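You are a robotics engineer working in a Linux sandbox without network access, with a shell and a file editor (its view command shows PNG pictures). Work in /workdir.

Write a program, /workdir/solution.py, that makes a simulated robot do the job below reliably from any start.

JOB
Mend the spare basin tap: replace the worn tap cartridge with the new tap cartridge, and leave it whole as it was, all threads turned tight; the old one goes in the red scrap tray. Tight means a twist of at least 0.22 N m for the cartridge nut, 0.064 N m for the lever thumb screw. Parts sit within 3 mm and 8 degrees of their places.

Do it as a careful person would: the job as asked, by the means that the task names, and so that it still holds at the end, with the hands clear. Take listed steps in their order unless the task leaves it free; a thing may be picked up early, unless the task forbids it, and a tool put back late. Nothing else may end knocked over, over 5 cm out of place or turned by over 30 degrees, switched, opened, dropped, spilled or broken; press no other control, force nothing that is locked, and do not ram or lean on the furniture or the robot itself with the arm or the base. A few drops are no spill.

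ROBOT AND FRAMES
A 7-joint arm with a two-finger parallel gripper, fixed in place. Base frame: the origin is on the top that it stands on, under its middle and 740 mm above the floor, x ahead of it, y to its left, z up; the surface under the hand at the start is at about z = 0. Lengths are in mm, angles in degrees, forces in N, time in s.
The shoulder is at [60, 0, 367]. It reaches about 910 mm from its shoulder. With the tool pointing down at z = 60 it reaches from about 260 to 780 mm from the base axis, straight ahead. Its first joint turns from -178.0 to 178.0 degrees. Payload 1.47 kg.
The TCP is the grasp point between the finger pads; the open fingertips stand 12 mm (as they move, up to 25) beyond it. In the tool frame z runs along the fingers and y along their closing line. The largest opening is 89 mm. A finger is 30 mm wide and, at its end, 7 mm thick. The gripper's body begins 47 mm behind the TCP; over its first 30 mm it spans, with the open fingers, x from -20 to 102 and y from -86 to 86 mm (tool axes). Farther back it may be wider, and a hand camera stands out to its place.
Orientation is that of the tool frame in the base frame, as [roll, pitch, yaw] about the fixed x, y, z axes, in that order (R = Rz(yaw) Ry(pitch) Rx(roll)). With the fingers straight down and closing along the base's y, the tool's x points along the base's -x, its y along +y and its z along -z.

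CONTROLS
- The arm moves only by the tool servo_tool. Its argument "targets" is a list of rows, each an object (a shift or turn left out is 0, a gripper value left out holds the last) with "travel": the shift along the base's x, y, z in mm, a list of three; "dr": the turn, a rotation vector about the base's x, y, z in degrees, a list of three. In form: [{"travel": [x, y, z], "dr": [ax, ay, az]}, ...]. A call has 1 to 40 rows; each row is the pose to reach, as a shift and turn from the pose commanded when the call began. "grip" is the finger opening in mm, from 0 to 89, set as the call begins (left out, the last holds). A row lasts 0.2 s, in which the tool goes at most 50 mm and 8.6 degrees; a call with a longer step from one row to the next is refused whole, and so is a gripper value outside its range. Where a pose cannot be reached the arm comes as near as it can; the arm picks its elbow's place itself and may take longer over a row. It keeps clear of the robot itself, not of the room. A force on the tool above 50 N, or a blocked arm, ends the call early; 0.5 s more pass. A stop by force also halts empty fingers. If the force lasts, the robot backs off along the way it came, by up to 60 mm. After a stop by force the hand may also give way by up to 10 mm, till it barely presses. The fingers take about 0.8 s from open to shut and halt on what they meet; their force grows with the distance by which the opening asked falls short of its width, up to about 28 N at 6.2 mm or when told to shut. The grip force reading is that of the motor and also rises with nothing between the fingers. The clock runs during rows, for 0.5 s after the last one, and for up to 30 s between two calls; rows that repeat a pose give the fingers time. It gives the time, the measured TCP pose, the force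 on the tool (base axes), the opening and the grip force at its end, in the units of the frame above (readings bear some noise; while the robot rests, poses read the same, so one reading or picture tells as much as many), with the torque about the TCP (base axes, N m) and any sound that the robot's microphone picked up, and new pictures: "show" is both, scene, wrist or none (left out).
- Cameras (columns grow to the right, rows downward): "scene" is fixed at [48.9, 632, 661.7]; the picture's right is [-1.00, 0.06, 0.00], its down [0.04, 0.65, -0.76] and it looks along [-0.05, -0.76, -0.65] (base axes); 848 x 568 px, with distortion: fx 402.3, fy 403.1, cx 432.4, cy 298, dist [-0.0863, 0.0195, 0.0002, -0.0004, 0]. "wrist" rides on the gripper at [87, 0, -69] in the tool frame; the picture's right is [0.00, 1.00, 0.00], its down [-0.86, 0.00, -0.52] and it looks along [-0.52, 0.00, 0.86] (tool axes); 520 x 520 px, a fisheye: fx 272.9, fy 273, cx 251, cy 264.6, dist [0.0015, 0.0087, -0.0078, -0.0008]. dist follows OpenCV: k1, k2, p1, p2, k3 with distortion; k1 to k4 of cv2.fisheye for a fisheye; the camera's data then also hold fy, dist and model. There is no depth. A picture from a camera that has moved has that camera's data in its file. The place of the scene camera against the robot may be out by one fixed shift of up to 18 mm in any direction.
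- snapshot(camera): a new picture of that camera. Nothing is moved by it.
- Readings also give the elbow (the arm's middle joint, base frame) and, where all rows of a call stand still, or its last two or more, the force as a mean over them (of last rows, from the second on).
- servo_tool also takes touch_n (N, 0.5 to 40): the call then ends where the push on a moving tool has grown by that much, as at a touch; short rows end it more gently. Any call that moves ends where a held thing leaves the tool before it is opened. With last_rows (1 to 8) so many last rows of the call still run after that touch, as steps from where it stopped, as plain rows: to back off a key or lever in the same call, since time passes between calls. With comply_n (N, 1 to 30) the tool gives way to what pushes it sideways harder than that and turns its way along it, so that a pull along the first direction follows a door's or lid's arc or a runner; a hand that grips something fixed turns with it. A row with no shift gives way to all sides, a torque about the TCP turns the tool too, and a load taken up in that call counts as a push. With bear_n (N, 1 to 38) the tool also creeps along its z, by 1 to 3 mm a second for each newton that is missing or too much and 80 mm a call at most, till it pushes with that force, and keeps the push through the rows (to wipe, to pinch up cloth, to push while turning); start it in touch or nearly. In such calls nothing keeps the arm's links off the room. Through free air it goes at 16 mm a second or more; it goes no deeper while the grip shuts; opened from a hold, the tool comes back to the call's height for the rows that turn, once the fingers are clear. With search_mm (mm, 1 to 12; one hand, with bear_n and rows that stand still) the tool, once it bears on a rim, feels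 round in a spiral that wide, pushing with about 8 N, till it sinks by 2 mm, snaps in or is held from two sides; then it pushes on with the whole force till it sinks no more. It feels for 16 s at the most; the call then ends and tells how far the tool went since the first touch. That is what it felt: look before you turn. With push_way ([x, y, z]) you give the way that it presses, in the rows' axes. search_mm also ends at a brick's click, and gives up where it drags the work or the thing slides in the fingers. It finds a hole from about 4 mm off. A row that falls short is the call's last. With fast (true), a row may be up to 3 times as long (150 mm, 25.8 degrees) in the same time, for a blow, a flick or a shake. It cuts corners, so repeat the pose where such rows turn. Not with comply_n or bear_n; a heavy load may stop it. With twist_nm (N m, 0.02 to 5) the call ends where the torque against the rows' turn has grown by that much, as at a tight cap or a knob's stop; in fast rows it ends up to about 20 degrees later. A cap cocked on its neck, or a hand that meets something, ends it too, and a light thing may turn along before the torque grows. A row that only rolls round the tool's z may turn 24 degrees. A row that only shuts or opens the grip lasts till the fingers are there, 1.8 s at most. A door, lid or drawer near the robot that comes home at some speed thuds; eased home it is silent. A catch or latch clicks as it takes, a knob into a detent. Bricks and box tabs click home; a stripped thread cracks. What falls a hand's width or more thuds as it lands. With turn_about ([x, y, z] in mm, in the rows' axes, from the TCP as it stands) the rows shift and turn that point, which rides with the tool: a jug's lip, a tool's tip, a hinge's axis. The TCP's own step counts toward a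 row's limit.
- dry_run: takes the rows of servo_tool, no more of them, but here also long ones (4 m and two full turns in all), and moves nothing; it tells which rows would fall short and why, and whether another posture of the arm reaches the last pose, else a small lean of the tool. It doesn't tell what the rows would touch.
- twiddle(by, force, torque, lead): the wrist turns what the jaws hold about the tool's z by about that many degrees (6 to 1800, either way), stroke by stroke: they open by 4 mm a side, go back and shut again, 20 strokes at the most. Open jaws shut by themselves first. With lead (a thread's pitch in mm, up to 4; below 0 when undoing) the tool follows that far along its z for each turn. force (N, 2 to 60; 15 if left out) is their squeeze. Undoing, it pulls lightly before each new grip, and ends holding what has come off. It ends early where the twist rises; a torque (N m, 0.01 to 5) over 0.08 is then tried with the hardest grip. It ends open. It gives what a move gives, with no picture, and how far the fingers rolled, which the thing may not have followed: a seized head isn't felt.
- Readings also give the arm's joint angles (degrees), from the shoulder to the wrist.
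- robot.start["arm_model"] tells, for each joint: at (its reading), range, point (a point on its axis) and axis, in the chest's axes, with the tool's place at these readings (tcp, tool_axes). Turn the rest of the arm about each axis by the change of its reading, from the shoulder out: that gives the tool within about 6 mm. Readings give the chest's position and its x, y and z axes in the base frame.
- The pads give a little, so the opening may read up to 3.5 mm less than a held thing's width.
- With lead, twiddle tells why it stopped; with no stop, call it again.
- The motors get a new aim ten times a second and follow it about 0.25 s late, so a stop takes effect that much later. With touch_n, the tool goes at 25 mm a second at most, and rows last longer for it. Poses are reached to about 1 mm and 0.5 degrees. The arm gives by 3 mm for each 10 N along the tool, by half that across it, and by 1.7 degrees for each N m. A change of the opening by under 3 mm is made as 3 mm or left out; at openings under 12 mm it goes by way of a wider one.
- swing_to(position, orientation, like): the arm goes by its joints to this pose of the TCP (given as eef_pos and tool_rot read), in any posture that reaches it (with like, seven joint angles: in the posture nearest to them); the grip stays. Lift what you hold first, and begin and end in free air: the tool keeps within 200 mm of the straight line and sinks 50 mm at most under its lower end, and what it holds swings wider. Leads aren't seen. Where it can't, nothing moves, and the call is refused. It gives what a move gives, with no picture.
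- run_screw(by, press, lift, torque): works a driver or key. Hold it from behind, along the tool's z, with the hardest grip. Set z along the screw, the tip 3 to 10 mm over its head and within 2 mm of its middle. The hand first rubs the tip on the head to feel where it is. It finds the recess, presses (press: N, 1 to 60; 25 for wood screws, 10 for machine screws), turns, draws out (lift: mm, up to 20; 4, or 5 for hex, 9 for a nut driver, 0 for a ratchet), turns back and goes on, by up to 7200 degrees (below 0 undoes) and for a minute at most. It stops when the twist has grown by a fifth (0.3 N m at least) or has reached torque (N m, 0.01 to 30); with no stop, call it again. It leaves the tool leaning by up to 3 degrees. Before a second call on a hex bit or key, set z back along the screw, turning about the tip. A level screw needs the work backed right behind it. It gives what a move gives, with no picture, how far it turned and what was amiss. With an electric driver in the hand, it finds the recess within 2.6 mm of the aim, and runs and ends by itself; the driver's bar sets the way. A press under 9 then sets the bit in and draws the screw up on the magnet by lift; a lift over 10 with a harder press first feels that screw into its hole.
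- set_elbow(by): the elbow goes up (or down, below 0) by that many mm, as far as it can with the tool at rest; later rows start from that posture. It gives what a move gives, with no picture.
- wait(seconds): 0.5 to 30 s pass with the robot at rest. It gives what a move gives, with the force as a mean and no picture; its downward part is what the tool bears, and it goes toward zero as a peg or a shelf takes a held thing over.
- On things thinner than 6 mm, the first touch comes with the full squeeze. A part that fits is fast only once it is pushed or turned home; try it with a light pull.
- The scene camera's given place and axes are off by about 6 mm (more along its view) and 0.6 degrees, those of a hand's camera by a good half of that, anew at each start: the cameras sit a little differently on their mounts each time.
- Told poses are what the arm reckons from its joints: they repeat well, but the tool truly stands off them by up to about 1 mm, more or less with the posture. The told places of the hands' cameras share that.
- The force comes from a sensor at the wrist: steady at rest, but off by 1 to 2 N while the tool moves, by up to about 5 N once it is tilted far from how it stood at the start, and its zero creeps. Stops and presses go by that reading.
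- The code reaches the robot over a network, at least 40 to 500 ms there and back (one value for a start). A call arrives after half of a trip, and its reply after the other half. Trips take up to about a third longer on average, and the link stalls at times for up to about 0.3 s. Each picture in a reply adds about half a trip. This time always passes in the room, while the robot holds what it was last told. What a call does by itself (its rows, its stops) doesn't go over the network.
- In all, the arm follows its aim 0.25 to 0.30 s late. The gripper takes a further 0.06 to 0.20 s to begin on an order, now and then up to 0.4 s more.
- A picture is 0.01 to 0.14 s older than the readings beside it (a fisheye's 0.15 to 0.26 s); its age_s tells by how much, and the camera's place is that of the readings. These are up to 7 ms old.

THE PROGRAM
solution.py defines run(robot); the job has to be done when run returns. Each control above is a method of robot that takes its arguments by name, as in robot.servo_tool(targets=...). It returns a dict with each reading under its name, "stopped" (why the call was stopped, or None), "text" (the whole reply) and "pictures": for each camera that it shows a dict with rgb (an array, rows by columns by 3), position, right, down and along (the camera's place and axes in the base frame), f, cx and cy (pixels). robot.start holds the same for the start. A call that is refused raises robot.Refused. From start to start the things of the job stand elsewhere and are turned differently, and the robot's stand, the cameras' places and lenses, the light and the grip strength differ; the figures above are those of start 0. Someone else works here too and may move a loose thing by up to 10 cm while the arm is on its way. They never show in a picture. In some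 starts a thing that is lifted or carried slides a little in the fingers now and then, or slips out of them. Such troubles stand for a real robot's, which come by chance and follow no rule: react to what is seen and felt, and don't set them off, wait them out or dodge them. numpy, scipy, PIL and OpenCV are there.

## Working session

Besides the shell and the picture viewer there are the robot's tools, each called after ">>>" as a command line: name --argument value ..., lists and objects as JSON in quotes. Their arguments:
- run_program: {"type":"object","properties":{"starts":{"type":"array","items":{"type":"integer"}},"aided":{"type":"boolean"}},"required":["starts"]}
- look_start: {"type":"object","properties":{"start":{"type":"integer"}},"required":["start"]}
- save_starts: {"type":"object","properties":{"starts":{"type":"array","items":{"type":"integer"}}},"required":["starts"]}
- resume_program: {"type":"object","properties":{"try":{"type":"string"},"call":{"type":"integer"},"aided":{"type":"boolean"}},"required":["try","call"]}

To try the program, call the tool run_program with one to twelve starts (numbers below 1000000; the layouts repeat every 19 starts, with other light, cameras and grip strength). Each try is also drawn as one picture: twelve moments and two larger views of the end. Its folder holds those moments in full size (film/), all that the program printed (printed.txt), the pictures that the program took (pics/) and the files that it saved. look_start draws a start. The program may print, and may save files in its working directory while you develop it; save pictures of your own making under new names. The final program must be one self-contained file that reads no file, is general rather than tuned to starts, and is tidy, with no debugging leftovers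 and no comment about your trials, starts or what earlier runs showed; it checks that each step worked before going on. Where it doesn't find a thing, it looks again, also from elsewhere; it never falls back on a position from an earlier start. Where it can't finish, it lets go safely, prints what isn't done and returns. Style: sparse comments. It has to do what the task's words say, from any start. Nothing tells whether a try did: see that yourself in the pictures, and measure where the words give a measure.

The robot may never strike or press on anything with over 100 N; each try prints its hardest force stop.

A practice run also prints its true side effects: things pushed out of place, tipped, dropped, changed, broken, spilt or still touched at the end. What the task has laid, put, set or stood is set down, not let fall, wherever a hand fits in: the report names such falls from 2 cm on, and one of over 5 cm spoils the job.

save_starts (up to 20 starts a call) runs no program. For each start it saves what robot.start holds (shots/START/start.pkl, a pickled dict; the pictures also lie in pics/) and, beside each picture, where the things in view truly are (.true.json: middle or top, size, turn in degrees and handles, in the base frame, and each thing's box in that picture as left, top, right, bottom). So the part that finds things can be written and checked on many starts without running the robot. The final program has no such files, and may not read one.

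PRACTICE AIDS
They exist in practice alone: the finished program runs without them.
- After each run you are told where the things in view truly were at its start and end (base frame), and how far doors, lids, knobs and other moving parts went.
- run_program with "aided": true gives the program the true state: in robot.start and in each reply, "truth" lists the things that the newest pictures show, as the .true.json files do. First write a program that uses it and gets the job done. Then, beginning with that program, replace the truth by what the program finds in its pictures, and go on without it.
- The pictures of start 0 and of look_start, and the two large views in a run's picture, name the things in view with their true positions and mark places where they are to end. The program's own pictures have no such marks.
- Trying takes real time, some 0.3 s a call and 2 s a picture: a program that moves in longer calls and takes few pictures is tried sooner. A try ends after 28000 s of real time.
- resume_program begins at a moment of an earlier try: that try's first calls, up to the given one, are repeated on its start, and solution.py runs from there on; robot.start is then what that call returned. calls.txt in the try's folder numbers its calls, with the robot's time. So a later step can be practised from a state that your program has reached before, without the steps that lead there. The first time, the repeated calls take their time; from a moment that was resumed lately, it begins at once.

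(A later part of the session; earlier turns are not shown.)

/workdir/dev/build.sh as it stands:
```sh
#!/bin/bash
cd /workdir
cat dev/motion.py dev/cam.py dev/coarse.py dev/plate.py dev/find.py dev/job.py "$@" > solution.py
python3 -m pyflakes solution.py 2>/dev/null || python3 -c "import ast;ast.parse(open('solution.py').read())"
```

```bash
cd /workdir/dev; cat job.py dbg.py
```

```text
# width: between the pads; seat: height of the foot when fitted; hold: TCP over the foot; pitch: of its thread
Part = namedtuple('Part', 'name width seat height hold pitch outline')
SCREW = Part('thumb screw', 22, 162, 20, 33, 1.0, ring(10.7, 20))
LEVER = Part('lever', 42, 147, 21, 27, 0, np.vstack(
    [ring(21, 21), ring(3.5, 21, 10), ring(2.6, 21, 8, y=15), ring(2.6, 21, 8, y=-15),
     line((26, 8, 18.5), (80, 8, 28.5), 10, (0, 1, 0)), line((26, -8, 18.5), (80, -8, 28.5), 10, (0, 1, 0)),
     line((84, -6, 29), (84, 6, 29), 4, (1, 0, 0))]))
DOME = Part('dome', 48, 107, 39, 33, 0, np.vstack([ring(21, 39), ring(9, 39, 24)]))
NUT = Part('cartridge nut', 41, 112, 25, 29, 1.5, np.vstack([ring(20.5, 25), ring(9, 25, 24)]))
WORN = Part('worn cartridge', 10, 95, 65, 69, 0, None)
NEW = Part('new cartridge', 10, 95, 65, 69, 0, None)

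CARRY = 220.
FINGERTIP = 25.2
AXIS_BEHIND_MIDDLE = 25.


class Job:
    def __init__(self, robot):
        self.robot, self.hand = robot, Hand(robot)
        self.mount = np.zeros(6)
        self.offset, self.dz = np.zeros(3), 0.
        self.parked, self.errors = {}, []
        self.tray = self.cartridge = None

    # Looking

    def look(self, camera='wrist'):
        pic = self.robot.snapshot(camera=camera)['pictures'][camera]
        return View(pic, self.mount if camera == 'wrist' else np.zeros(6))

    def mat(self, view):
        _, log, ok = view.plan(self.board, self.board_front - 90, (400, 140), 8)
        return np.median(log[ok], 0)

    def travel(self, place, yaw=None, z=CARRY, **args):
        hand = self.hand
        if hand.p[2] < z - 1:
            hand.move(at(hand.p, z), hold=0)
        yaw = hand.heading(self.facing if yaw is None else yaw, place)
        if not hand.move(at(place, z), yaw, step=48, **args):
            raise Trouble('stopped on the way: ' + hand.stopped)

    def locate_board(self):
        hand = self.hand
        score, middle, yaw = max((find_board(View(p)) for p in self.robot.start['pictures'].values()),
                                 key=lambda found: found[0])
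        for sector in (0, 45, 90, 0, -45, -90):
            if score > 0.45:
                front = yaw + 90 if way(yaw + 90) @ middle > 0 else yaw - 90
                self.travel(middle, front + 270, z=380)
                view = self.look()
                score, self.board, yaw = find_board(view)
                if score > 0.45:
                    self.board[2] = BOARD_Z
                    self.board_front = front + wrap(yaw + 90 - front, 180)
                    return view
            self.travel(520 * way(sector), sector - 180, z=420)
            score, middle, yaw = find_board(self.look())
        raise Trouble('the board with the tap is not in sight')

    def locate_tap(self):
        """Looks at the tap from all sides, which also gives the camera's true mount."""
        hand = self.hand
        views = [self.locate_board()]
        middle, front = find_plate(views[0], self.board, self.board_front)
        for side, z in ((0, 240), (270, 240), (180, 330), (90, 240), (180, CARRY)):
            hand.move(at(middle - AXIS_BEHIND_MIDDLE * way(front), z), hand.heading(front + side, middle))
            views.append(self.look())
        self.plate, front, share, self.mount = fit_plate(views, middle, front)
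        if share < 0.3:
            raise Trouble("the tap's plate is not clearly seen")

        def likeness(front):
            axis = at(self.plate - AXIS_BEHIND_MIDDLE * way(front), 0)
            return np.mean([fit_outline(v, part.outline, at(axis, part.seat), front, 4)[2]
                            for v in views for part in (SCREW, LEVER)])

        self.front = max((front, front + 180), key=likeness)
        self.facing = self.front + 180
        self.axis = self.plate - AXIS_BEHIND_MIDDLE * way(self.front)
        for view in views:
            self.note_loose_things(view)

    def note_loose_things(self, view):
        mat = self.mat(view)
        points, log, ok = view.plan(at(self.board, 30), self.board_front - 90, (440, 175), 2)
        ok &= np.linalg.norm(points - at(self.axis, 30), axis=-1) > 50
        ok &= cover(view, drum(27, 20, 182) + self.axis, view.project(points).reshape(-1, 2)).reshape(ok.shape) < .5
        for patch, area in blobs((redness(log, mat) > 0.5) & ok, points, 2)[:1]:
            if area > 7500:
                (x, y), size, angle = cv2.minAreaRect(patch[:, :2].astype(np.float32))
                self.tray = (np.array([x, y, 0.]), angle if size[0] > size[1] else angle + 90)
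        for patch, area in blobs((blueness(log, mat) > 0.5) & ok, points, 2)[:1]:
            if area > 250:
                self.cartridge = at(patch.mean(0), BOARD_Z)

    def over_tap(self, yaw=None, **args):
        """Goes over the tap and sees where it stands now."""
        for attempt in range(4):
            self.travel(self.axis, yaw, z=CARRY + 40 * max(attempt - 1, 0), **args)
            view = self.look()
            plate, front, share, _ = fit_plate([view], self.plate, self.front, self.mount)
            if share < 0.4:
                plate, front = find_plate(view, self.board, self.front)
                plate, front, share, _ = fit_plate([view], plate, front, self.mount)
            if share < 0.4:
                continue
            axis = plate - AXIS_BEHIND_MIDDLE * way(front) + self.offset
            moved = np.linalg.norm(axis - self.axis)
            self.plate, self.front, self.facing, self.axis = plate, front, front + 180, axis
            if moved < 5:
                return view
        raise Trouble('the tap is not where it can be seen')

    # Feeling

    def grip(self, opening):
        self.hand.move(grip=opening, hold=0)

    def clasp(self, part):
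        self.grip(0)
        return abs(self.hand.opening - part.width) < 3.5

    def release(self, part):
        self.grip(part.width + 18)

    def touch(self, z, force=2.5, step=3.):
        """Goes straight down toward z and tells whether it met something."""
        return not self.hand.move(at(self.hand.p, z), step=step, touch_n=force, hold=0)

    def feel_top(self, part, force=2.5):
        """How far the top of a part on the tap lies over its place."""
        hand, z = self.hand, part.seat + part.height + FINGERTIP + self.dz
        if part.width == 10:
            z -= 27
        hand.move(at(self.axis, max(z + 12, hand.p[2])), hold=0)
        hand.move(at(self.axis, z + 12), hand.heading(self.facing, self.axis), grip=14 if part is SCREW else 20, hold=3)
        met = self.touch(z - 5, force, 2)
        over = hand.pos[2] - z
        hand.move(at(self.axis, z + 12), hold=0)
        return over if met else -np.inf

    def centre_on_tap(self):
        """Finds the tap's height and axis by feel, at the thumb screw."""
        hand = self.hand
        self.over_tap(grip=14)
        over = self.feel_top(SCREW)
        if abs(over) > 3.5:
            raise Trouble('the thumb screw is not where it was seen')
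        self.dz = over
        axis, z = self.axis.copy(), SCREW.seat + SCREW.hold + self.dz
        hand.move(grip=40, hold=3)
        for yaw in (self.facing - 90, self.facing):
            for _ in range(3):
                hand.move(at(axis, z), hand.heading(yaw, axis), step=8, spin=20, fast=True)
                if not self.clasp(SCREW):
                    raise Trouble('the thumb screw is not between the fingers')
                shift = (hand.pos - axis) @ way(yaw + 90)
                axis += shift * way(yaw + 90)
                self.release(SCREW)
                if abs(shift) < 0.8:
                    break
        self.offset, self.axis = axis - self.axis, axis

    # The board

    def footprint(self, part, place, yaw):
        """Discs (x, y, radius) that a part and the open fingers cover; yaw is the hand's."""
        reach = part.width / 2 + 12
        discs = [(place, max(part.width / 2, 13))] + [(place + s * reach * way(yaw + 90), 17) for s in (1, -1)]
        if part is LEVER:
            discs += [(place - r * way(yaw), 12) for r in (35, 55, 75)]
        return np.array([(p[0], p[1], r) for p, r in discs])

    def obstacles(self, but=None):
        discs = [self.footprint(part, *where) for part, where in self.parked.values() if part is not but]
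        if self.cartridge is not None and but is not NEW:
            discs.append([(*self.cartridge[:2], 32)])
        if self.tray is not None and but is not NEW:
            middle, yaw = self.tray
            discs.append([(*(middle + a * way(yaw) + b * way(yaw + 90))[:2], 28) for a in (-35, 0, 35) for b in (-25, 25)])
        return np.vstack(discs + [[(0, 0, 0)]])

    def room(self, part, place, yaw, obstacles):
        """The least gap that the fingers and the hand keep from other things."""
        own = self.footprint(part, place, yaw)
        gaps = np.linalg.norm(own[:, None, :2] - obstacles[:, :2], axis=-1) - own[:, 2:] - obstacles[:, 2]
        tap = turn(-yaw).apply([at(self.axis + r * way(self.front) - place, 0) for r in (0, 50, 105)])
        body = np.hypot(np.maximum(np.abs(tap[:, 0] + 33) - 77, 0), np.maximum(np.abs(tap[:, 1]) - 86, 0)) - (26, 15, 15)
        corners = place + turn(yaw).apply([(x, y, 0) for x in (-110, 30) for y in (-86, 86)])
        back = ((corners - self.board) @ way(self.board_front)).min() + BOARD_HALF[1] + 30
        return min(gaps.min(), body.min(), back)

    def free_place(self, part):
        yaw, obstacles = self.facing, self.obstacles(part)
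        best = (-np.inf, None)
        for a in np.arange(-380, 381, 10):
            for b in np.arange(-120, 60 if part is LEVER else 121, 10):
                place = self.board + a * way(self.board_front - 90) + b * way(self.board_front)
                distance, reach = np.linalg.norm(place - self.axis), np.linalg.norm(place)
                if distance > 125 and 340 < reach < 745:
                    room = self.room(part, place, yaw, obstacles)
                    value = 8 * min(room, 15) + 2 * min(room, 25) - 0.3 * distance - 0.5 * max(reach - 700, 0)
                    if room > 4 and value > best[0]:
                        best = (value, place)
        if best[1] is None:
            raise Trouble('no free place on the board for the ' + part.name)
        return best[1]

    def sight(self, part, place, yaw, reach=8.):
        """A standing part's place and the hand's yaw for it, or None; the hand is over it."""
        found, front, score = fit_outline(self.look(), part.outline, place, yaw + 180, reach, 8 * (part is LEVER))
        return (found, front - 180) if score > 0.4 else None

    def put_down(self, part, floor):
        """Lowers the held part till it stands, and lets go."""
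        hand, z = self.hand, floor + part.hold + self.dz
        if not hand.move(at(hand.p, z + 25), hold=0) or not self.touch(z - 6, 2, 2.5):
            raise Trouble('the %s was not set down' % part.name)
        place = at(hand.pos, floor)
        self.release(part)
        hand.move(at(hand.p, z + 55), step=20)
        return place

    def park(self, part):
        place = self.free_place(part)
        self.travel(place)
        place = self.put_down(part, BOARD_Z)
        self.parked[part.name] = (part, (place, self.hand.yaw))
        seen = self.sight(part, place, self.hand.yaw)
        if seen:
            self.errors.append(turn(-self.hand.yaw).apply(seen[0] - place))

    def true_place(self, seen, yaw):
        return seen - turn(yaw).apply(np.median(self.errors or [np.zeros(3)], 0))

    def take(self, part, place, yaw):
        hand, z = self.hand, BOARD_Z + part.hold + self.dz
        hand.move(at(place, hand.p[2]), hand.heading(yaw, place), hold=0)
        hand.move(at(place, z + 35), hold=0)
        if self.touch(z, 4, 5) or not self.clasp(part):
            self.release(part)
            return False
        hand.move(at(place, z + 20), step=10, hold=0)
        return True

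    def fetch(self, part):
        place, yaw = self.parked[part.name][1]
        self.travel(place, yaw, grip=part.width + 18, hold=0)
        self.hand.move(at(place, BOARD_Z + part.hold + self.dz + 55))
        seen = self.sight(part, place, yaw)
        if not seen or not self.take(part, self.true_place(seen[0], yaw), seen[1]):
            raise Trouble('the %s was not picked up' % part.name)
        del self.parked[part.name]

    def fetch_cartridge(self):
        """Takes the new cartridge by its stem; gives the hand's yaw against the rib."""
        hand = self.hand

        def comfort(yaw):
            return (min(self.room(NEW, place, yaw, np.zeros((1, 3))), 25) - 0.05 * abs(wrap(yaw - self.facing))
                    - max(abs(wrap(yaw + 180 - bearing(place))) - 140, 0))

        self.note_loose_things(self.look())
        place = self.cartridge
        first = max(np.arange(0, 360, 15), key=lambda y: min(comfort(y), comfort(y + 90)))
        views = []
        for yaw in (first, first + 90):
            if not views:
                self.travel(place, yaw, grip=30, hold=0)
            hand.move(at(place, 140), hand.heading(yaw, place))
            views.append(self.look())
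        place, rib, match = fit_cartridge(views, [self.mat(v) for v in views], place)
        if match < 0.75:
            raise Trouble('the new cartridge is not clearly seen')
        yaw = max(rib + np.arange(4) * 90, key=comfort)
        hand.move(at(place, 130), hand.heading(yaw, place))
        view = self.look()
        place = fit_cartridge([view], [self.mat(view)], place)[0]
        if not self.take(NEW, self.true_place(place, yaw), yaw):
            raise Trouble('the new cartridge was not picked up')
        self.cartridge = None
        return yaw - rib

    def scrap(self):
        self.travel(self.tray[0])
        self.note_loose_things(self.look())
        self.travel(self.tray[0], hold=0)
        self.put_down(WORN, BOARD_Z + 4)

    # The tap

    def hold_on_tap(self, part):
        self.note_loose_things(self.over_tap(grip=part.width + 18))
        z = part.seat + part.hold + self.dz
        self.hand.move(at(self.axis, z + 30), hand_yaw(self), hold=0)
        if self.touch(z, 4, 5):
            raise Trouble('the hand met something at the ' + part.name)

    def pull_off(self, part):
        self.hold_on_tap(part)
        if not self.clasp(part):
            raise Trouble('the %s is not between the fingers' % part.name)
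        if not self.hand.move(self.hand.p + 14 * UP, step=2, touch_n=14, hold=0):
            raise Trouble('the %s does not come off' % part.name)
        self.hand.move(at(self.hand.p, 200), step=8, hold=0)

    def unscrew(self, part):
        hand = self.hand
        self.hold_on_tap(part)
        z, middle = hand.p[2], bearing(self.axis) - 180
        for _ in range(9):
            hand.move(at(self.axis, z), middle - 140, spin=24, fast=True, hold=0)
            if not self.clasp(part):
                break
            z += part.pitch * 280 / 360
            hand.move(at(self.axis, z), middle + 140, spin=24, fast=True, hold=0)
            if hand.move(at(self.axis, z + 7), step=2, touch_n=3, hold=0) and abs(hand.opening - part.width) < 3.5:
                hand.move(at(self.axis, 205), step=8, hold=0)
                return
            hand.move(at(self.axis, z), grip=part.width + 14, hold=0)
            z = min(z, part.seat + part.hold + self.dz + 4 * part.pitch)
        raise Trouble('the %s does not come off its thread' % part.name)

    def lower_on(self, part, yaw, rest):
        """Lowers the held part over the tap till it rests no more than `rest` over its seat."""
        hand = self.hand
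        self.over_tap(self.facing + yaw)
        yaw, z = hand.heading(self.facing + yaw, self.axis), part.seat + part.hold + self.dz
        clear = {NEW.name: 119, SCREW.name: 168}.get(part.name, 160) + part.hold + self.dz + 6
        hand.move(at(self.axis, clear), yaw)
        self.touch(z - 4, 3, 3)
        return hand.pos[2] - z < rest

    def screw_on(self, part, torque):
        hand = self.hand
        for _ in range(8):
            hand.do('twiddle', by=720, force=20, lead=part.pitch, torque=torque)
            hand.sync()
            if hand.stopped:
                break
        self.explore_torque(part, torque)

    def explore_torque(self, part, torque):
        hand = self.hand
        hand.move(at(self.axis, hand.p[2]))
        self.clasp(part)
        m0 = hand.last['moment'][2]
        for i in range(8):
            hand.move(yaw=hand.yaw - 1.0)
            if abs(hand.last['moment'][2] - m0) > torque * 1.15:
                break
        self.release(part)

    def mend(self):
        hand = self.hand
        self.locate_tap()
        self.centre_on_tap()
        self.unscrew(SCREW); self.park(SCREW)
        self.pull_off(LEVER); self.park(LEVER)
        self.pull_off(DOME); self.park(DOME)
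        self.unscrew(NUT); self.park(NUT)
        self.pull_off(WORN); self.scrap()
        self.travel(self.tray[0])
        yaw = self.fetch_cartridge()
        if not self.lower_on(NEW, yaw - 180, 2): raise Trouble('new')
        self.release(NEW); print('TOP', self.feel_top(NEW, 8))
        self.fetch(NUT)
        if not self.lower_on(NUT, 0, 9): raise Trouble('nut')
        self.screw_on(NUT, 0.3); print('TOP', self.feel_top(NUT))
        self.fetch(DOME)
        if not self.lower_on(DOME, 0, 3): raise Trouble('dome')
        self.release(DOME); print('TOP', self.feel_top(DOME, 6))
        self.fetch(LEVER)
        if not self.lower_on(LEVER, 0, 9): raise Trouble('lever')
        for i in range(8):
            hand.move(hand.p - 1.5 * UP)
        hand.move(hand.pos)
        self.release(LEVER); print('TOP', self.feel_top(LEVER, 6))
        self.fetch(SCREW)
        if not self.lower_on(SCREW, 0, 5): raise Trouble('screw')
        self.screw_on(SCREW, 0.09); print('TOP', self.feel_top(SCREW))
        self.over_tap(grip=60)


def hand_yaw(job):
    return job.hand.heading(job.facing, job.axis)


def run(robot):
    job = Job(robot)
    try:
        job.mend()
    except Trouble as trouble:
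        print('Not done:', trouble)


import pickle, sys, traceback
np.set_printoptions(precision=2, suppress=True)
_n = [0]
def _short(r):
    return [l for l in r['text'].split('\n') if not l.startswith(('chest','elbow','joint','t:','eef','tool_rot','wrist_f','moment','opening','grasp_f','stopped','mean force','stops so far'))]
def _who():
    f = sys._getframe(2); names = []
    while f and len(names) < 3:
        if f.f_code.co_name not in ('move', 'do', '_do', 'run', 'mend', '_run', 'wrapped', '<module>') and f.f_code.co_filename == _who.__code__.co_filename: names.append(f.f_code.co_name)
        f = f.f_back
    return '<'.join(names)
def _do(self, name, **args):
    r = self.last = getattr(self.robot, name)(**args); _n[0] += 1
    extra = {k: v for k, v in args.items() if k != 'targets'}
    print(f"#{_n[0]} {_who()} {name if name != 'servo_tool' else ''}{extra or ''} t{r['t']} p{r['eef_pos']} r{r['tool_rot']} F{r['wrist_force']} M{r['moment']} op{r['opening']}/{r['grasp_force']} j7 {r['joint angles'][6]} {(r['stopped'] or '').replace('the force on the tool changed by as much as was asked','touch').split('; the commanded')[0][:110]} {_short(r) or ''}")
    return r
Hand.do = _do
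def _look(self, camera='wrist'):
    r = self.robot.snapshot(camera=camera); _n[0] += 1
    T = {t['name']: t for t in r.get('truth', [])}
    print(f'#{_n[0]} look {_who()}', '; '.join(f"{k.replace('tap ','').replace('cartridge','c').replace('lever thumb ','')} {[int(c) for c in t['centre']]} y{t['yaw']:.0f} t{t['tilt']}" for k, t in T.items() if 'centre' in t and not any(w in k for w in ('board', 'leaflet', 'shirt'))))
    pickle.dump(dict(pic=r['pictures'][camera], p=self.hand.pos, rot=self.hand.last['tool_rot'], truth=T, opening=self.hand.opening, mount=self.mount, who=_who(),
                     state={k: getattr(self, k, None) for k in ('board', 'board_front', 'axis', 'front', 'dz')}), open(f'v{_n[0]:03d}.pkl', 'wb'))
    return View(r['pictures'][camera], self.mount if camera == 'wrist' else np.zeros(6))
Job.look = _look
def _trace(name, show=lambda r: r):
    fn = globals()[name]
    def wrapped(*a, **k):
        r = fn(*a, **k); print('   =', name, show(r)); return r
    globals()[name] = wrapped
def _trace_m(name, show):
    fn = getattr(Job, name)
    def wrapped(self, *a, **k):
        r = fn(self, *a, **k); print('   ==', name, show(self, r)); return r
    setattr(Job, name, wrapped)
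_trace('find_board'); _trace('find_plate'); _trace('fit_plate', lambda r: r[:3]); _trace('fit_cartridge')
_trace_m('locate_tap', lambda s, r: (s.axis, s.front, s.mount[:3], np.degrees(s.mount[3:]), s.tray, s.cartridge))
_trace_m('centre_on_tap', lambda s, r: (s.axis, s.offset, s.dz))
_trace_m('sight', lambda s, r: (r, s.errors))
_trace_m('over_tap', lambda s, r: (s.axis, s.front))
_trace_m('feel_top', lambda s, r: r)
```

```bash
cd /workdir; dev/build.sh dev/dbg.py
```

```text
(no output)
```

>>> run_program --starts '[1,8,13]' --aided true

```text
start 1: the program ran to its end; ended at 278 s after 178 calls; force stops 0; side effects: wt new is still touched; picture: runs/011_start1/film.png
truly, at the start (base frame, mm): new tap cartridge middle [484.0, 140.0, 45.0], turned 67.0 degrees; tap dome middle [605.0, 82.0, 127.0], turned 135.0 degrees; tap lever middle [628.0, 105.0, 162.0], turned 135.0 degrees; lever thumb screw middle [605.0, 82.0, 172.0], turned 135.0 degrees; red scrap tray inside top [444.0, 300.0, 16.0], turned -93.0 degrees; tap leaflet middle [351.0, -171.0, 133.0], turned 147.0 degrees
truly, at the end (base frame, mm): new tap cartridge middle [603.0, 84.0, 151.0], turned 134.0 degrees; cartridge nut middle [742.0, 25.0, 25.0], turned 73.0 degrees; tap dome middle [648.0, -66.0, 32.0], turned 135.0 degrees; tap lever middle [591.0, 242.0, 27.0], turned 135.0 degrees; lever thumb screw middle [698.0, -18.0, 22.0], turned 70.0 degrees; worn tap cartridge middle [449.0, 304.0, 49.0], turned 134.0 degrees; red scrap tray inside top [444.0, 300.0, 16.0], turned -93.0 degrees; spare basin tap middle [631.0, 109.0, 66.0], turned 135.0 degrees; tap repair board middle [615.0, 92.0, 6.0], turned 135.0 degrees; red scrap tray middle [444.0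, 300.0, 23.0], turned -93.0 degrees; tap leaflet middle [351.0, -171.0, 133.0], turned 147.0 degrees
, 49] y134 t0; spare basin tap [631, 109, 66] y135 t0; red scrap tray [444, 300, 23] y-93 t0
   = fit_cartridge (array([483.3 , 140.51,  12.  ]), np.float64(336.19342295943426), np.float64(0.9056811530705168))
#167 fetch_cartridge  t264.7 p[483.2, 140.1, 130.3] r[180.0, -0.1, 66.2] F[0.0, -0.2, -0.1] M[0.03, -0.01, 0.0] op30.8/0.1 j7 -35.2  
#168 look fetch_cartridge new c [484, 140, 45] y67 t0; c nut [742, 25, 25] y73 t0; dome [648, -66, 32] y135 t0; lever [591, 242, 27] y135 t0; screw [698, -18, 22] y70 t0; worn c [449, 304, 49] y134 t0; spare basin tap [631, 109, 66] y135 t0; red scrap tray [444, 300, 23] y-93 t0
   = fit_cartridge (array([483.72, 141.55,  12.  ]), np.float64(337.52289798609286), np.float64(0.9267063810132374))
#169 take<fetch_cartridge  t266.4 p[481.9, 137.3, 129.9] r[-179.9, -0.1, 66.2] F[0.0, -0.3, -0.2] M[0.04, 0.0, 0.0] op30.8/0.0 j7 -35.7  
#170 take<fetch_cartridge  t267.2 p[482.5, 137.5, 116.2] r[180.0, -0.1, 66.3] F[-0.2, -0.1, 0.1] M[0.0, -0.04, 0.0] op30.8/0.0 j7 -34.0  
#171 touch<take<fetch_cartridge {'touch_n': 4} t269.3 p[482.1, 137.7, 80.8] r[180.0, -0.1, 66.3] F[-0.1, -0.3, 0.0] M[0.04, -0.02, 0.0] op30.8/0.0 j7 -30.2  
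#172 grip<clasp<take {'grip': 0} t270.6 p[482.0, 137.7, 80.7] r[180.0, -0.1, 66.3] F[-0.1, -0.3, -0.1] M[0.03, -0.02, 0.01] op9.9/27.9 j7 -30.1  
#173 take<fetch_cartridge  t271.6 p[481.7, 137.5, 100.6] r[180.0, -0.1, 66.3] F[-0.1, -0.1, -0.6] M[0.01, -0.02, 0.0] op9.9/28.0 j7 -32.3  
#174 travel<over_tap<lower_on  t272.9 p[481.8, 138.0, 220.1] r[180.0, -0.1, 66.3] F[0.1, -0.2, -0.7] M[0.02, 0.0, 0.01] op9.9/27.5 j7 -45.5  
#175 travel<over_tap<lower_on  t275.5 p[604.3, 80.8, 220.2] r[179.9, 0.1, 134.1] F[0.1, -0.1, -0.5] M[0.01, 0.02, 0.01] op9.9/27.9 j7 -112.1  
#176 look over_tap<lower_on new c [604, 84, 183] y135 t0; c nut [742, 25, 25] y73 t0; dome [648, -66, 32] y135 t0; lever [591, 242, 27] y135 t0; screw [698, -18, 22] y70 t0; spare basin tap [631, 109, 66] y135 t0; red scrap tray [444, 300, 23] y-93 t0
   = fit_plate (array([623.46, 100.08,   0.  ]), np.float64(44.27738172536178), np.float64(0.7604166666666666))
   == over_tap (array([603.48,  81.44,   0.  ]), np.float64(44.27738172536178))
#177 lower_on  t276.7 p[603.1, 81.4, 193.6] r[179.9, 0.0, 134.0] F[0.1, -0.3, -0.5] M[0.04, 0.01, 0.01] op9.9/28.6 j7 -110.8  
#178 touch<lower_on {'touch_n': 3} t278.2 p[603.8, 81.5, 187.8] r[179.9, 0.1, 134.0] F[0.6, -0.3, 0.1] M[0.03, -0.04, 0.0] op9.9/28.5 j7 -110.5 stopped in row 4: touch 
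Not done: new

start 8: the program ran to its end; ended at 284 s after 181 calls; force stops 0; side effects: wt new is still touched; picture: runs/011_start8/film.png
truly, at the start (base frame, mm): new tap cartridge middle [275.0, 565.0, 45.0], turned 3.0 degrees; tap dome middle [520.0, 485.0, 127.0], turned 180.0 degrees; tap lever middle [520.0, 518.0, 162.0], turned 180.0 degrees; lever thumb screw middle [520.0, 485.0, 172.0], turned 180.0 degrees; red scrap tray inside top [200.0, 450.0, 16.0], turned 180.0 degrees; tap leaflet middle [471.0, 135.0, 133.0], turned 172.0 degrees; spare basin tap middle [520.0, 523.0, 66.0], turned 180.0 degrees; red scrap tray middle [200.0, 450.0, 23.0], turned 180.0 degrees; tap repair board middle [520.0, 500.0, 6.0], turned 180.0 degrees
truly, at the end (base frame, mm): new tap cartridge middle [521.0, 483.0, 152.0], turned 179.0 degrees; cartridge nut middle [172.0, 557.0, 25.0], turned 128.0 degrees; tap dome middle [382.0, 418.0, 32.0], turned -180.0 degrees; tap lever middle [382.0, 580.0, 27.0], turned -180.0 degrees; lever thumb screw middle [384.0, 486.0, 22.0], turned 117.0 degrees; worn tap cartridge middle [201.0, 456.0, 49.0], turned 180.0 degrees; red scrap tray inside top [200.0, 450.0, 16.0], turned -180.0 degrees; spare basin tap middle [520.0, 523.0, 66.0], turned -180.0 degrees; tap repair board middle [520.0, 500.0, 6.0], turned -180.0 degrees; tap leaflet middle [471.0, 135.0, 133.0], turned 172.0 degrees; red scrap tray middle [200.0, 450.0, 23.0], turned -180.0 degrees
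44879038))
#169 fetch_cartridge  t267.0 p[273.2, 568.1, 130.3] r[179.8, 0.0, 88.7] F[-0.2, -0.3, 0.0] M[0.03, -0.02, 0.0] op30.8/0.1 j7 -11.0  
#170 look fetch_cartridge new c [275, 565, 45] y3 t0; c nut [172, 557, 25] y128 t0; dome [382, 418, 32] y-180 t0; lever [382, 580, 27] y-180 t0; screw [384, 486, 22] y117 t0; worn c [201, 456, 49] y180 t0; red scrap tray [200, 450, 23] y-180 t0; spare basin tap [520, 523, 66] y-180 t0
   = fit_cartridge (array([273.83, 569.7 ,  12.  ]), np.float64(98.5831993765546), np.float64(0.9086665623073968))
#171 take<fetch_cartridge  t268.5 p[276.0, 565.2, 130.3] r[179.8, -0.1, 88.7] F[-0.3, -0.1, -0.1] M[0.02, -0.05, 0.0] op30.8/0.0 j7 -11.4  
#172 take<fetch_cartridge  t269.4 p[276.1, 565.4, 116.2] r[179.8, 0.0, 88.8] F[-0.3, -0.1, 0.0] M[0.01, -0.03, 0.0] op30.8/0.0 j7 -11.1  
#173 touch<take<fetch_cartridge {'touch_n': 4} t271.5 p[276.1, 565.4, 81.3] r[179.8, 0.0, 88.7] F[-0.4, -0.1, -0.1] M[0.02, -0.06, 0.0] op30.8/0.0 j7 -10.5  
#174 grip<clasp<take {'grip': 0} t272.7 p[275.9, 565.3, 81.2] r[179.8, 0.0, 88.7] F[-0.4, -0.2, 0.0] M[0.03, -0.05, 0.0] op10.1/28.0 j7 -10.5  
#175 take<fetch_cartridge  t273.8 p[275.6, 564.5, 101.1] r[179.8, 0.0, 88.7] F[-0.2, -0.1, -0.6] M[0.01, -0.03, 0.0] op10.1/27.4 j7 -10.8  
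#176 travel<over_tap<lower_on  t275.1 p[274.8, 565.0, 219.4] r[179.8, 0.1, 88.8] F[-0.1, 0.1, -0.6] M[-0.02, -0.01, 0.0] op10.1/28.2 j7 -12.7  
#177 travel<over_tap<lower_on  t279.7 p[488.5, 495.1, 220.2] r[-179.8, 0.0, -67.2] F[-0.1, -0.3, -0.6] M[0.04, -0.01, 0.0] op10.1/27.8 j7 110.4  
#178 travel<over_tap<lower_on  t281.2 p[520.0, 483.7, 220.1] r[-179.8, 0.0, -90.6] F[-0.3, -0.3, -0.5] M[0.05, -0.04, 0.0] op10.1/28.0 j7 129.7  
#179 look over_tap<lower_on new c [520, 482, 184] y179 t0; c nut [172, 557, 25] y128 t0; dome [382, 418, 32] y-180 t0; lever [382, 580, 27] y-180 t0; screw [384, 486, 22] y117 t0; worn c [201, 456, 49] y180 t0; spare basin tap [520, 523, 66] y-180 t0; red scrap tray [200, 450, 23] y-180 t0
   = fit_plate (array([519.75, 512.67,   0.  ]), np.float64(89.66855377374101), np.float64(0.8541666666666666))
   == over_tap (array([521.03, 485.57,   0.  ]), np.float64(89.66855377374101))
#180 lower_on  t282.4 p[520.7, 485.2, 194.2] r[-179.8, 0.0, -90.5] F[-0.4, -0.1, -0.2] M[0.01, -0.06, 0.0] op10.1/27.9 j7 129.4  
#181 touch<lower_on {'touch_n': 3} t284.0 p[520.7, 484.8, 187.9] r[-179.8, 0.0, -90.5] F[-0.3, -0.2, 0.5] M[0.03, -0.06, 0.0] op10.1/27.7 j7 129.3 stopped in row 4: touch 
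Not done: new

start 13: the program ran to its end; ended at 266 s after 161 calls; force stops 0; side effects: none; picture: runs/011_start13/film.png
truly, at the start (base frame, mm): new tap cartridge middle [537.0, 181.0, 45.0], turned 180.0 degrees; tap dome middle [640.0, 46.0, 127.0], turned 135.0 degrees; tap lever middle [663.0, 69.0, 162.0], turned 135.0 degrees; lever thumb screw middle [640.0, 46.0, 172.0], turned 135.0 degrees; red scrap tray inside top [389.0, 248.0, 16.0], turned 135.0 degrees; red scrap tray middle [389.0, 248.0, 23.0], turned 135.0 degrees
truly, at the end (base frame, mm): new tap cartridge middle [537.0, 181.0, 45.0], turned 180.0 degrees; cartridge nut middle [735.0, -52.0, 25.0], turned 75.0 degrees; tap dome middle [623.0, 209.0, 32.0], turned 140.0 degrees; tap lever middle [493.0, 87.0, 27.0], turned 135.0 degrees; lever thumb screw middle [693.0, -95.0, 22.0], turned 77.0 degrees; worn tap cartridge middle [393.0, 249.0, 49.0], turned 135.0 degrees; red scrap tray inside top [389.0, 248.0, 16.0], turned 135.0 degrees; spare basin tap middle [667.0, 73.0, 66.0], turned 135.0 degrees; tap repair board middle [650.0, 57.0, 6.0], turned 135.0 degrees; red scrap tray middle [389.0, 248.0, 23.0], turned 135.0 degrees; tap leaflet middle [403.0, -167.0, 133.0], turned 126.0 degrees
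] y135 t0; screw [693, -95, 22] y77 t0; worn c [392, 249, 180] y135 t0; red scrap tray [389, 248, 23] y135 t0; spare basin tap [667, 73, 66] y135 t0
#149 travel<scrap  t248.9 p[389.9, 246.7, 218.6] r[180.0, -0.1, 44.7] F[0.1, -0.5, -0.2] M[0.07, 0.01, 0.0] op10.1/28.1 j7 -8.0  
#150 put_down<scrap  t250.2 p[389.9, 246.6, 108.3] r[180.0, -0.1, 44.7] F[0.0, -0.7, -0.3] M[0.1, 0.0, 0.01] op10.1/27.9 j7 -6.3  
#151 touch<put_down<scrap {'touch_n': 2} t253.1 p[390.6, 246.6, 86.8] r[180.0, -0.1, 44.7] F[0.0, -0.5, 0.6] M[0.09, 0.0, 0.01] op10.1/27.8 j7 -5.9 stopped in row 11: touch 
#152 grip<release<put_down {'grip': 28} t254.6 p[390.6, 246.6, 86.8] r[180.0, -0.1, 44.7] F[0.0, -0.4, 0.1] M[0.08, 0.0, 0.01] op28.1/0.0 j7 -5.9  
#153 put_down<scrap  t256.1 p[390.4, 246.4, 139.7] r[180.0, -0.1, 44.6] F[0.0, -0.3, 0.0] M[0.04, -0.01, -0.01] op28.1/0.1 j7 -6.9  
#154 travel  t257.4 p[390.1, 245.7, 220.3] r[-180.0, -0.2, 44.7] F[0.3, -0.2, 0.0] M[0.03, 0.04, 0.0] op28.1/0.0 j7 -8.2  
#155 travel  t258.5 p[391.1, 247.0, 220.1] r[-180.0, -0.1, 44.7] F[0.1, -0.4, 0.2] M[0.07, 0.01, 0.0] op28.1/0.0 j7 -8.1  
#156 look fetch_cartridge new c [537, 181, 45] y180 t0; c nut [735, -52, 25] y75 t0; dome [623, 209, 32] y140 t0; lever [493, 87, 27] y135 t0; screw [693, -95, 22] y77 t0; worn c [393, 249, 49] y135 t0; red scrap tray [389, 248, 23] y135 t0; spare basin tap [667, 73, 66] y135 t0
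#157 travel<fetch_cartridge {'grip': 30} t260.7 p[470.3, 61.6, 220.2] r[-179.7, 0.1, -0.2] F[-0.2, -0.4, 0.2] M[0.04, -0.03, -0.01] op30.7/0.1 j7 8.5  
#158 fetch_cartridge  t262.0 p[470.0, 62.6, 140.2] r[-179.8, 0.1, 0.0] F[0.0, -0.5, 0.4] M[0.09, 0.0, 0.01] op30.7/0.0 j7 6.4  
#159 look fetch_cartridge new c [537, 181, 45] y180 t0; dome [623, 209, 32] y140 t0; lever [493, 87, 27] y135 t0; screw [693, -95, 22] y77 t0; worn c [393, 249, 49] y135 t0; spare basin tap [667, 73, 66] y135 t0; red scrap tray [389, 248, 23] y135 t0
#160 fetch_cartridge  t265.6 p[470.3, 61.9, 139.9] r[-179.9, 0.1, 90.0] F[0.0, -0.4, 0.3] M[0.06, -0.02, 0.0] op30.7/0.1 j7 -80.3  
#161 look fetch_cartridge new c [537, 181, 45] y180 t0; c nut [735, -52, 25] y75 t0; dome [623, 209, 32] y140 t0; lever [493, 87, 27] y135 t0; screw [693, -95, 22] y77 t0; worn c [393, 249, 49] y135 t0; spare basin tap [667, 73, 66] y135 t0; red scrap tray [389, 248, 23] y135 t0
   = fit_cartridge (array([466.91,  64.06,  12.  ]), np.float64(135.68839237635126), np.float64(-1.5873287511200505))
Not done: the new cartridge is not clearly seen
```

```bash
ls /workdir/runs
```

```text
002_start4
003_start4
004_start4
005_start4
006_start4
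007_start4
008_start4
009_start4
010_start4
011_start1
011_start13
011_start8
```

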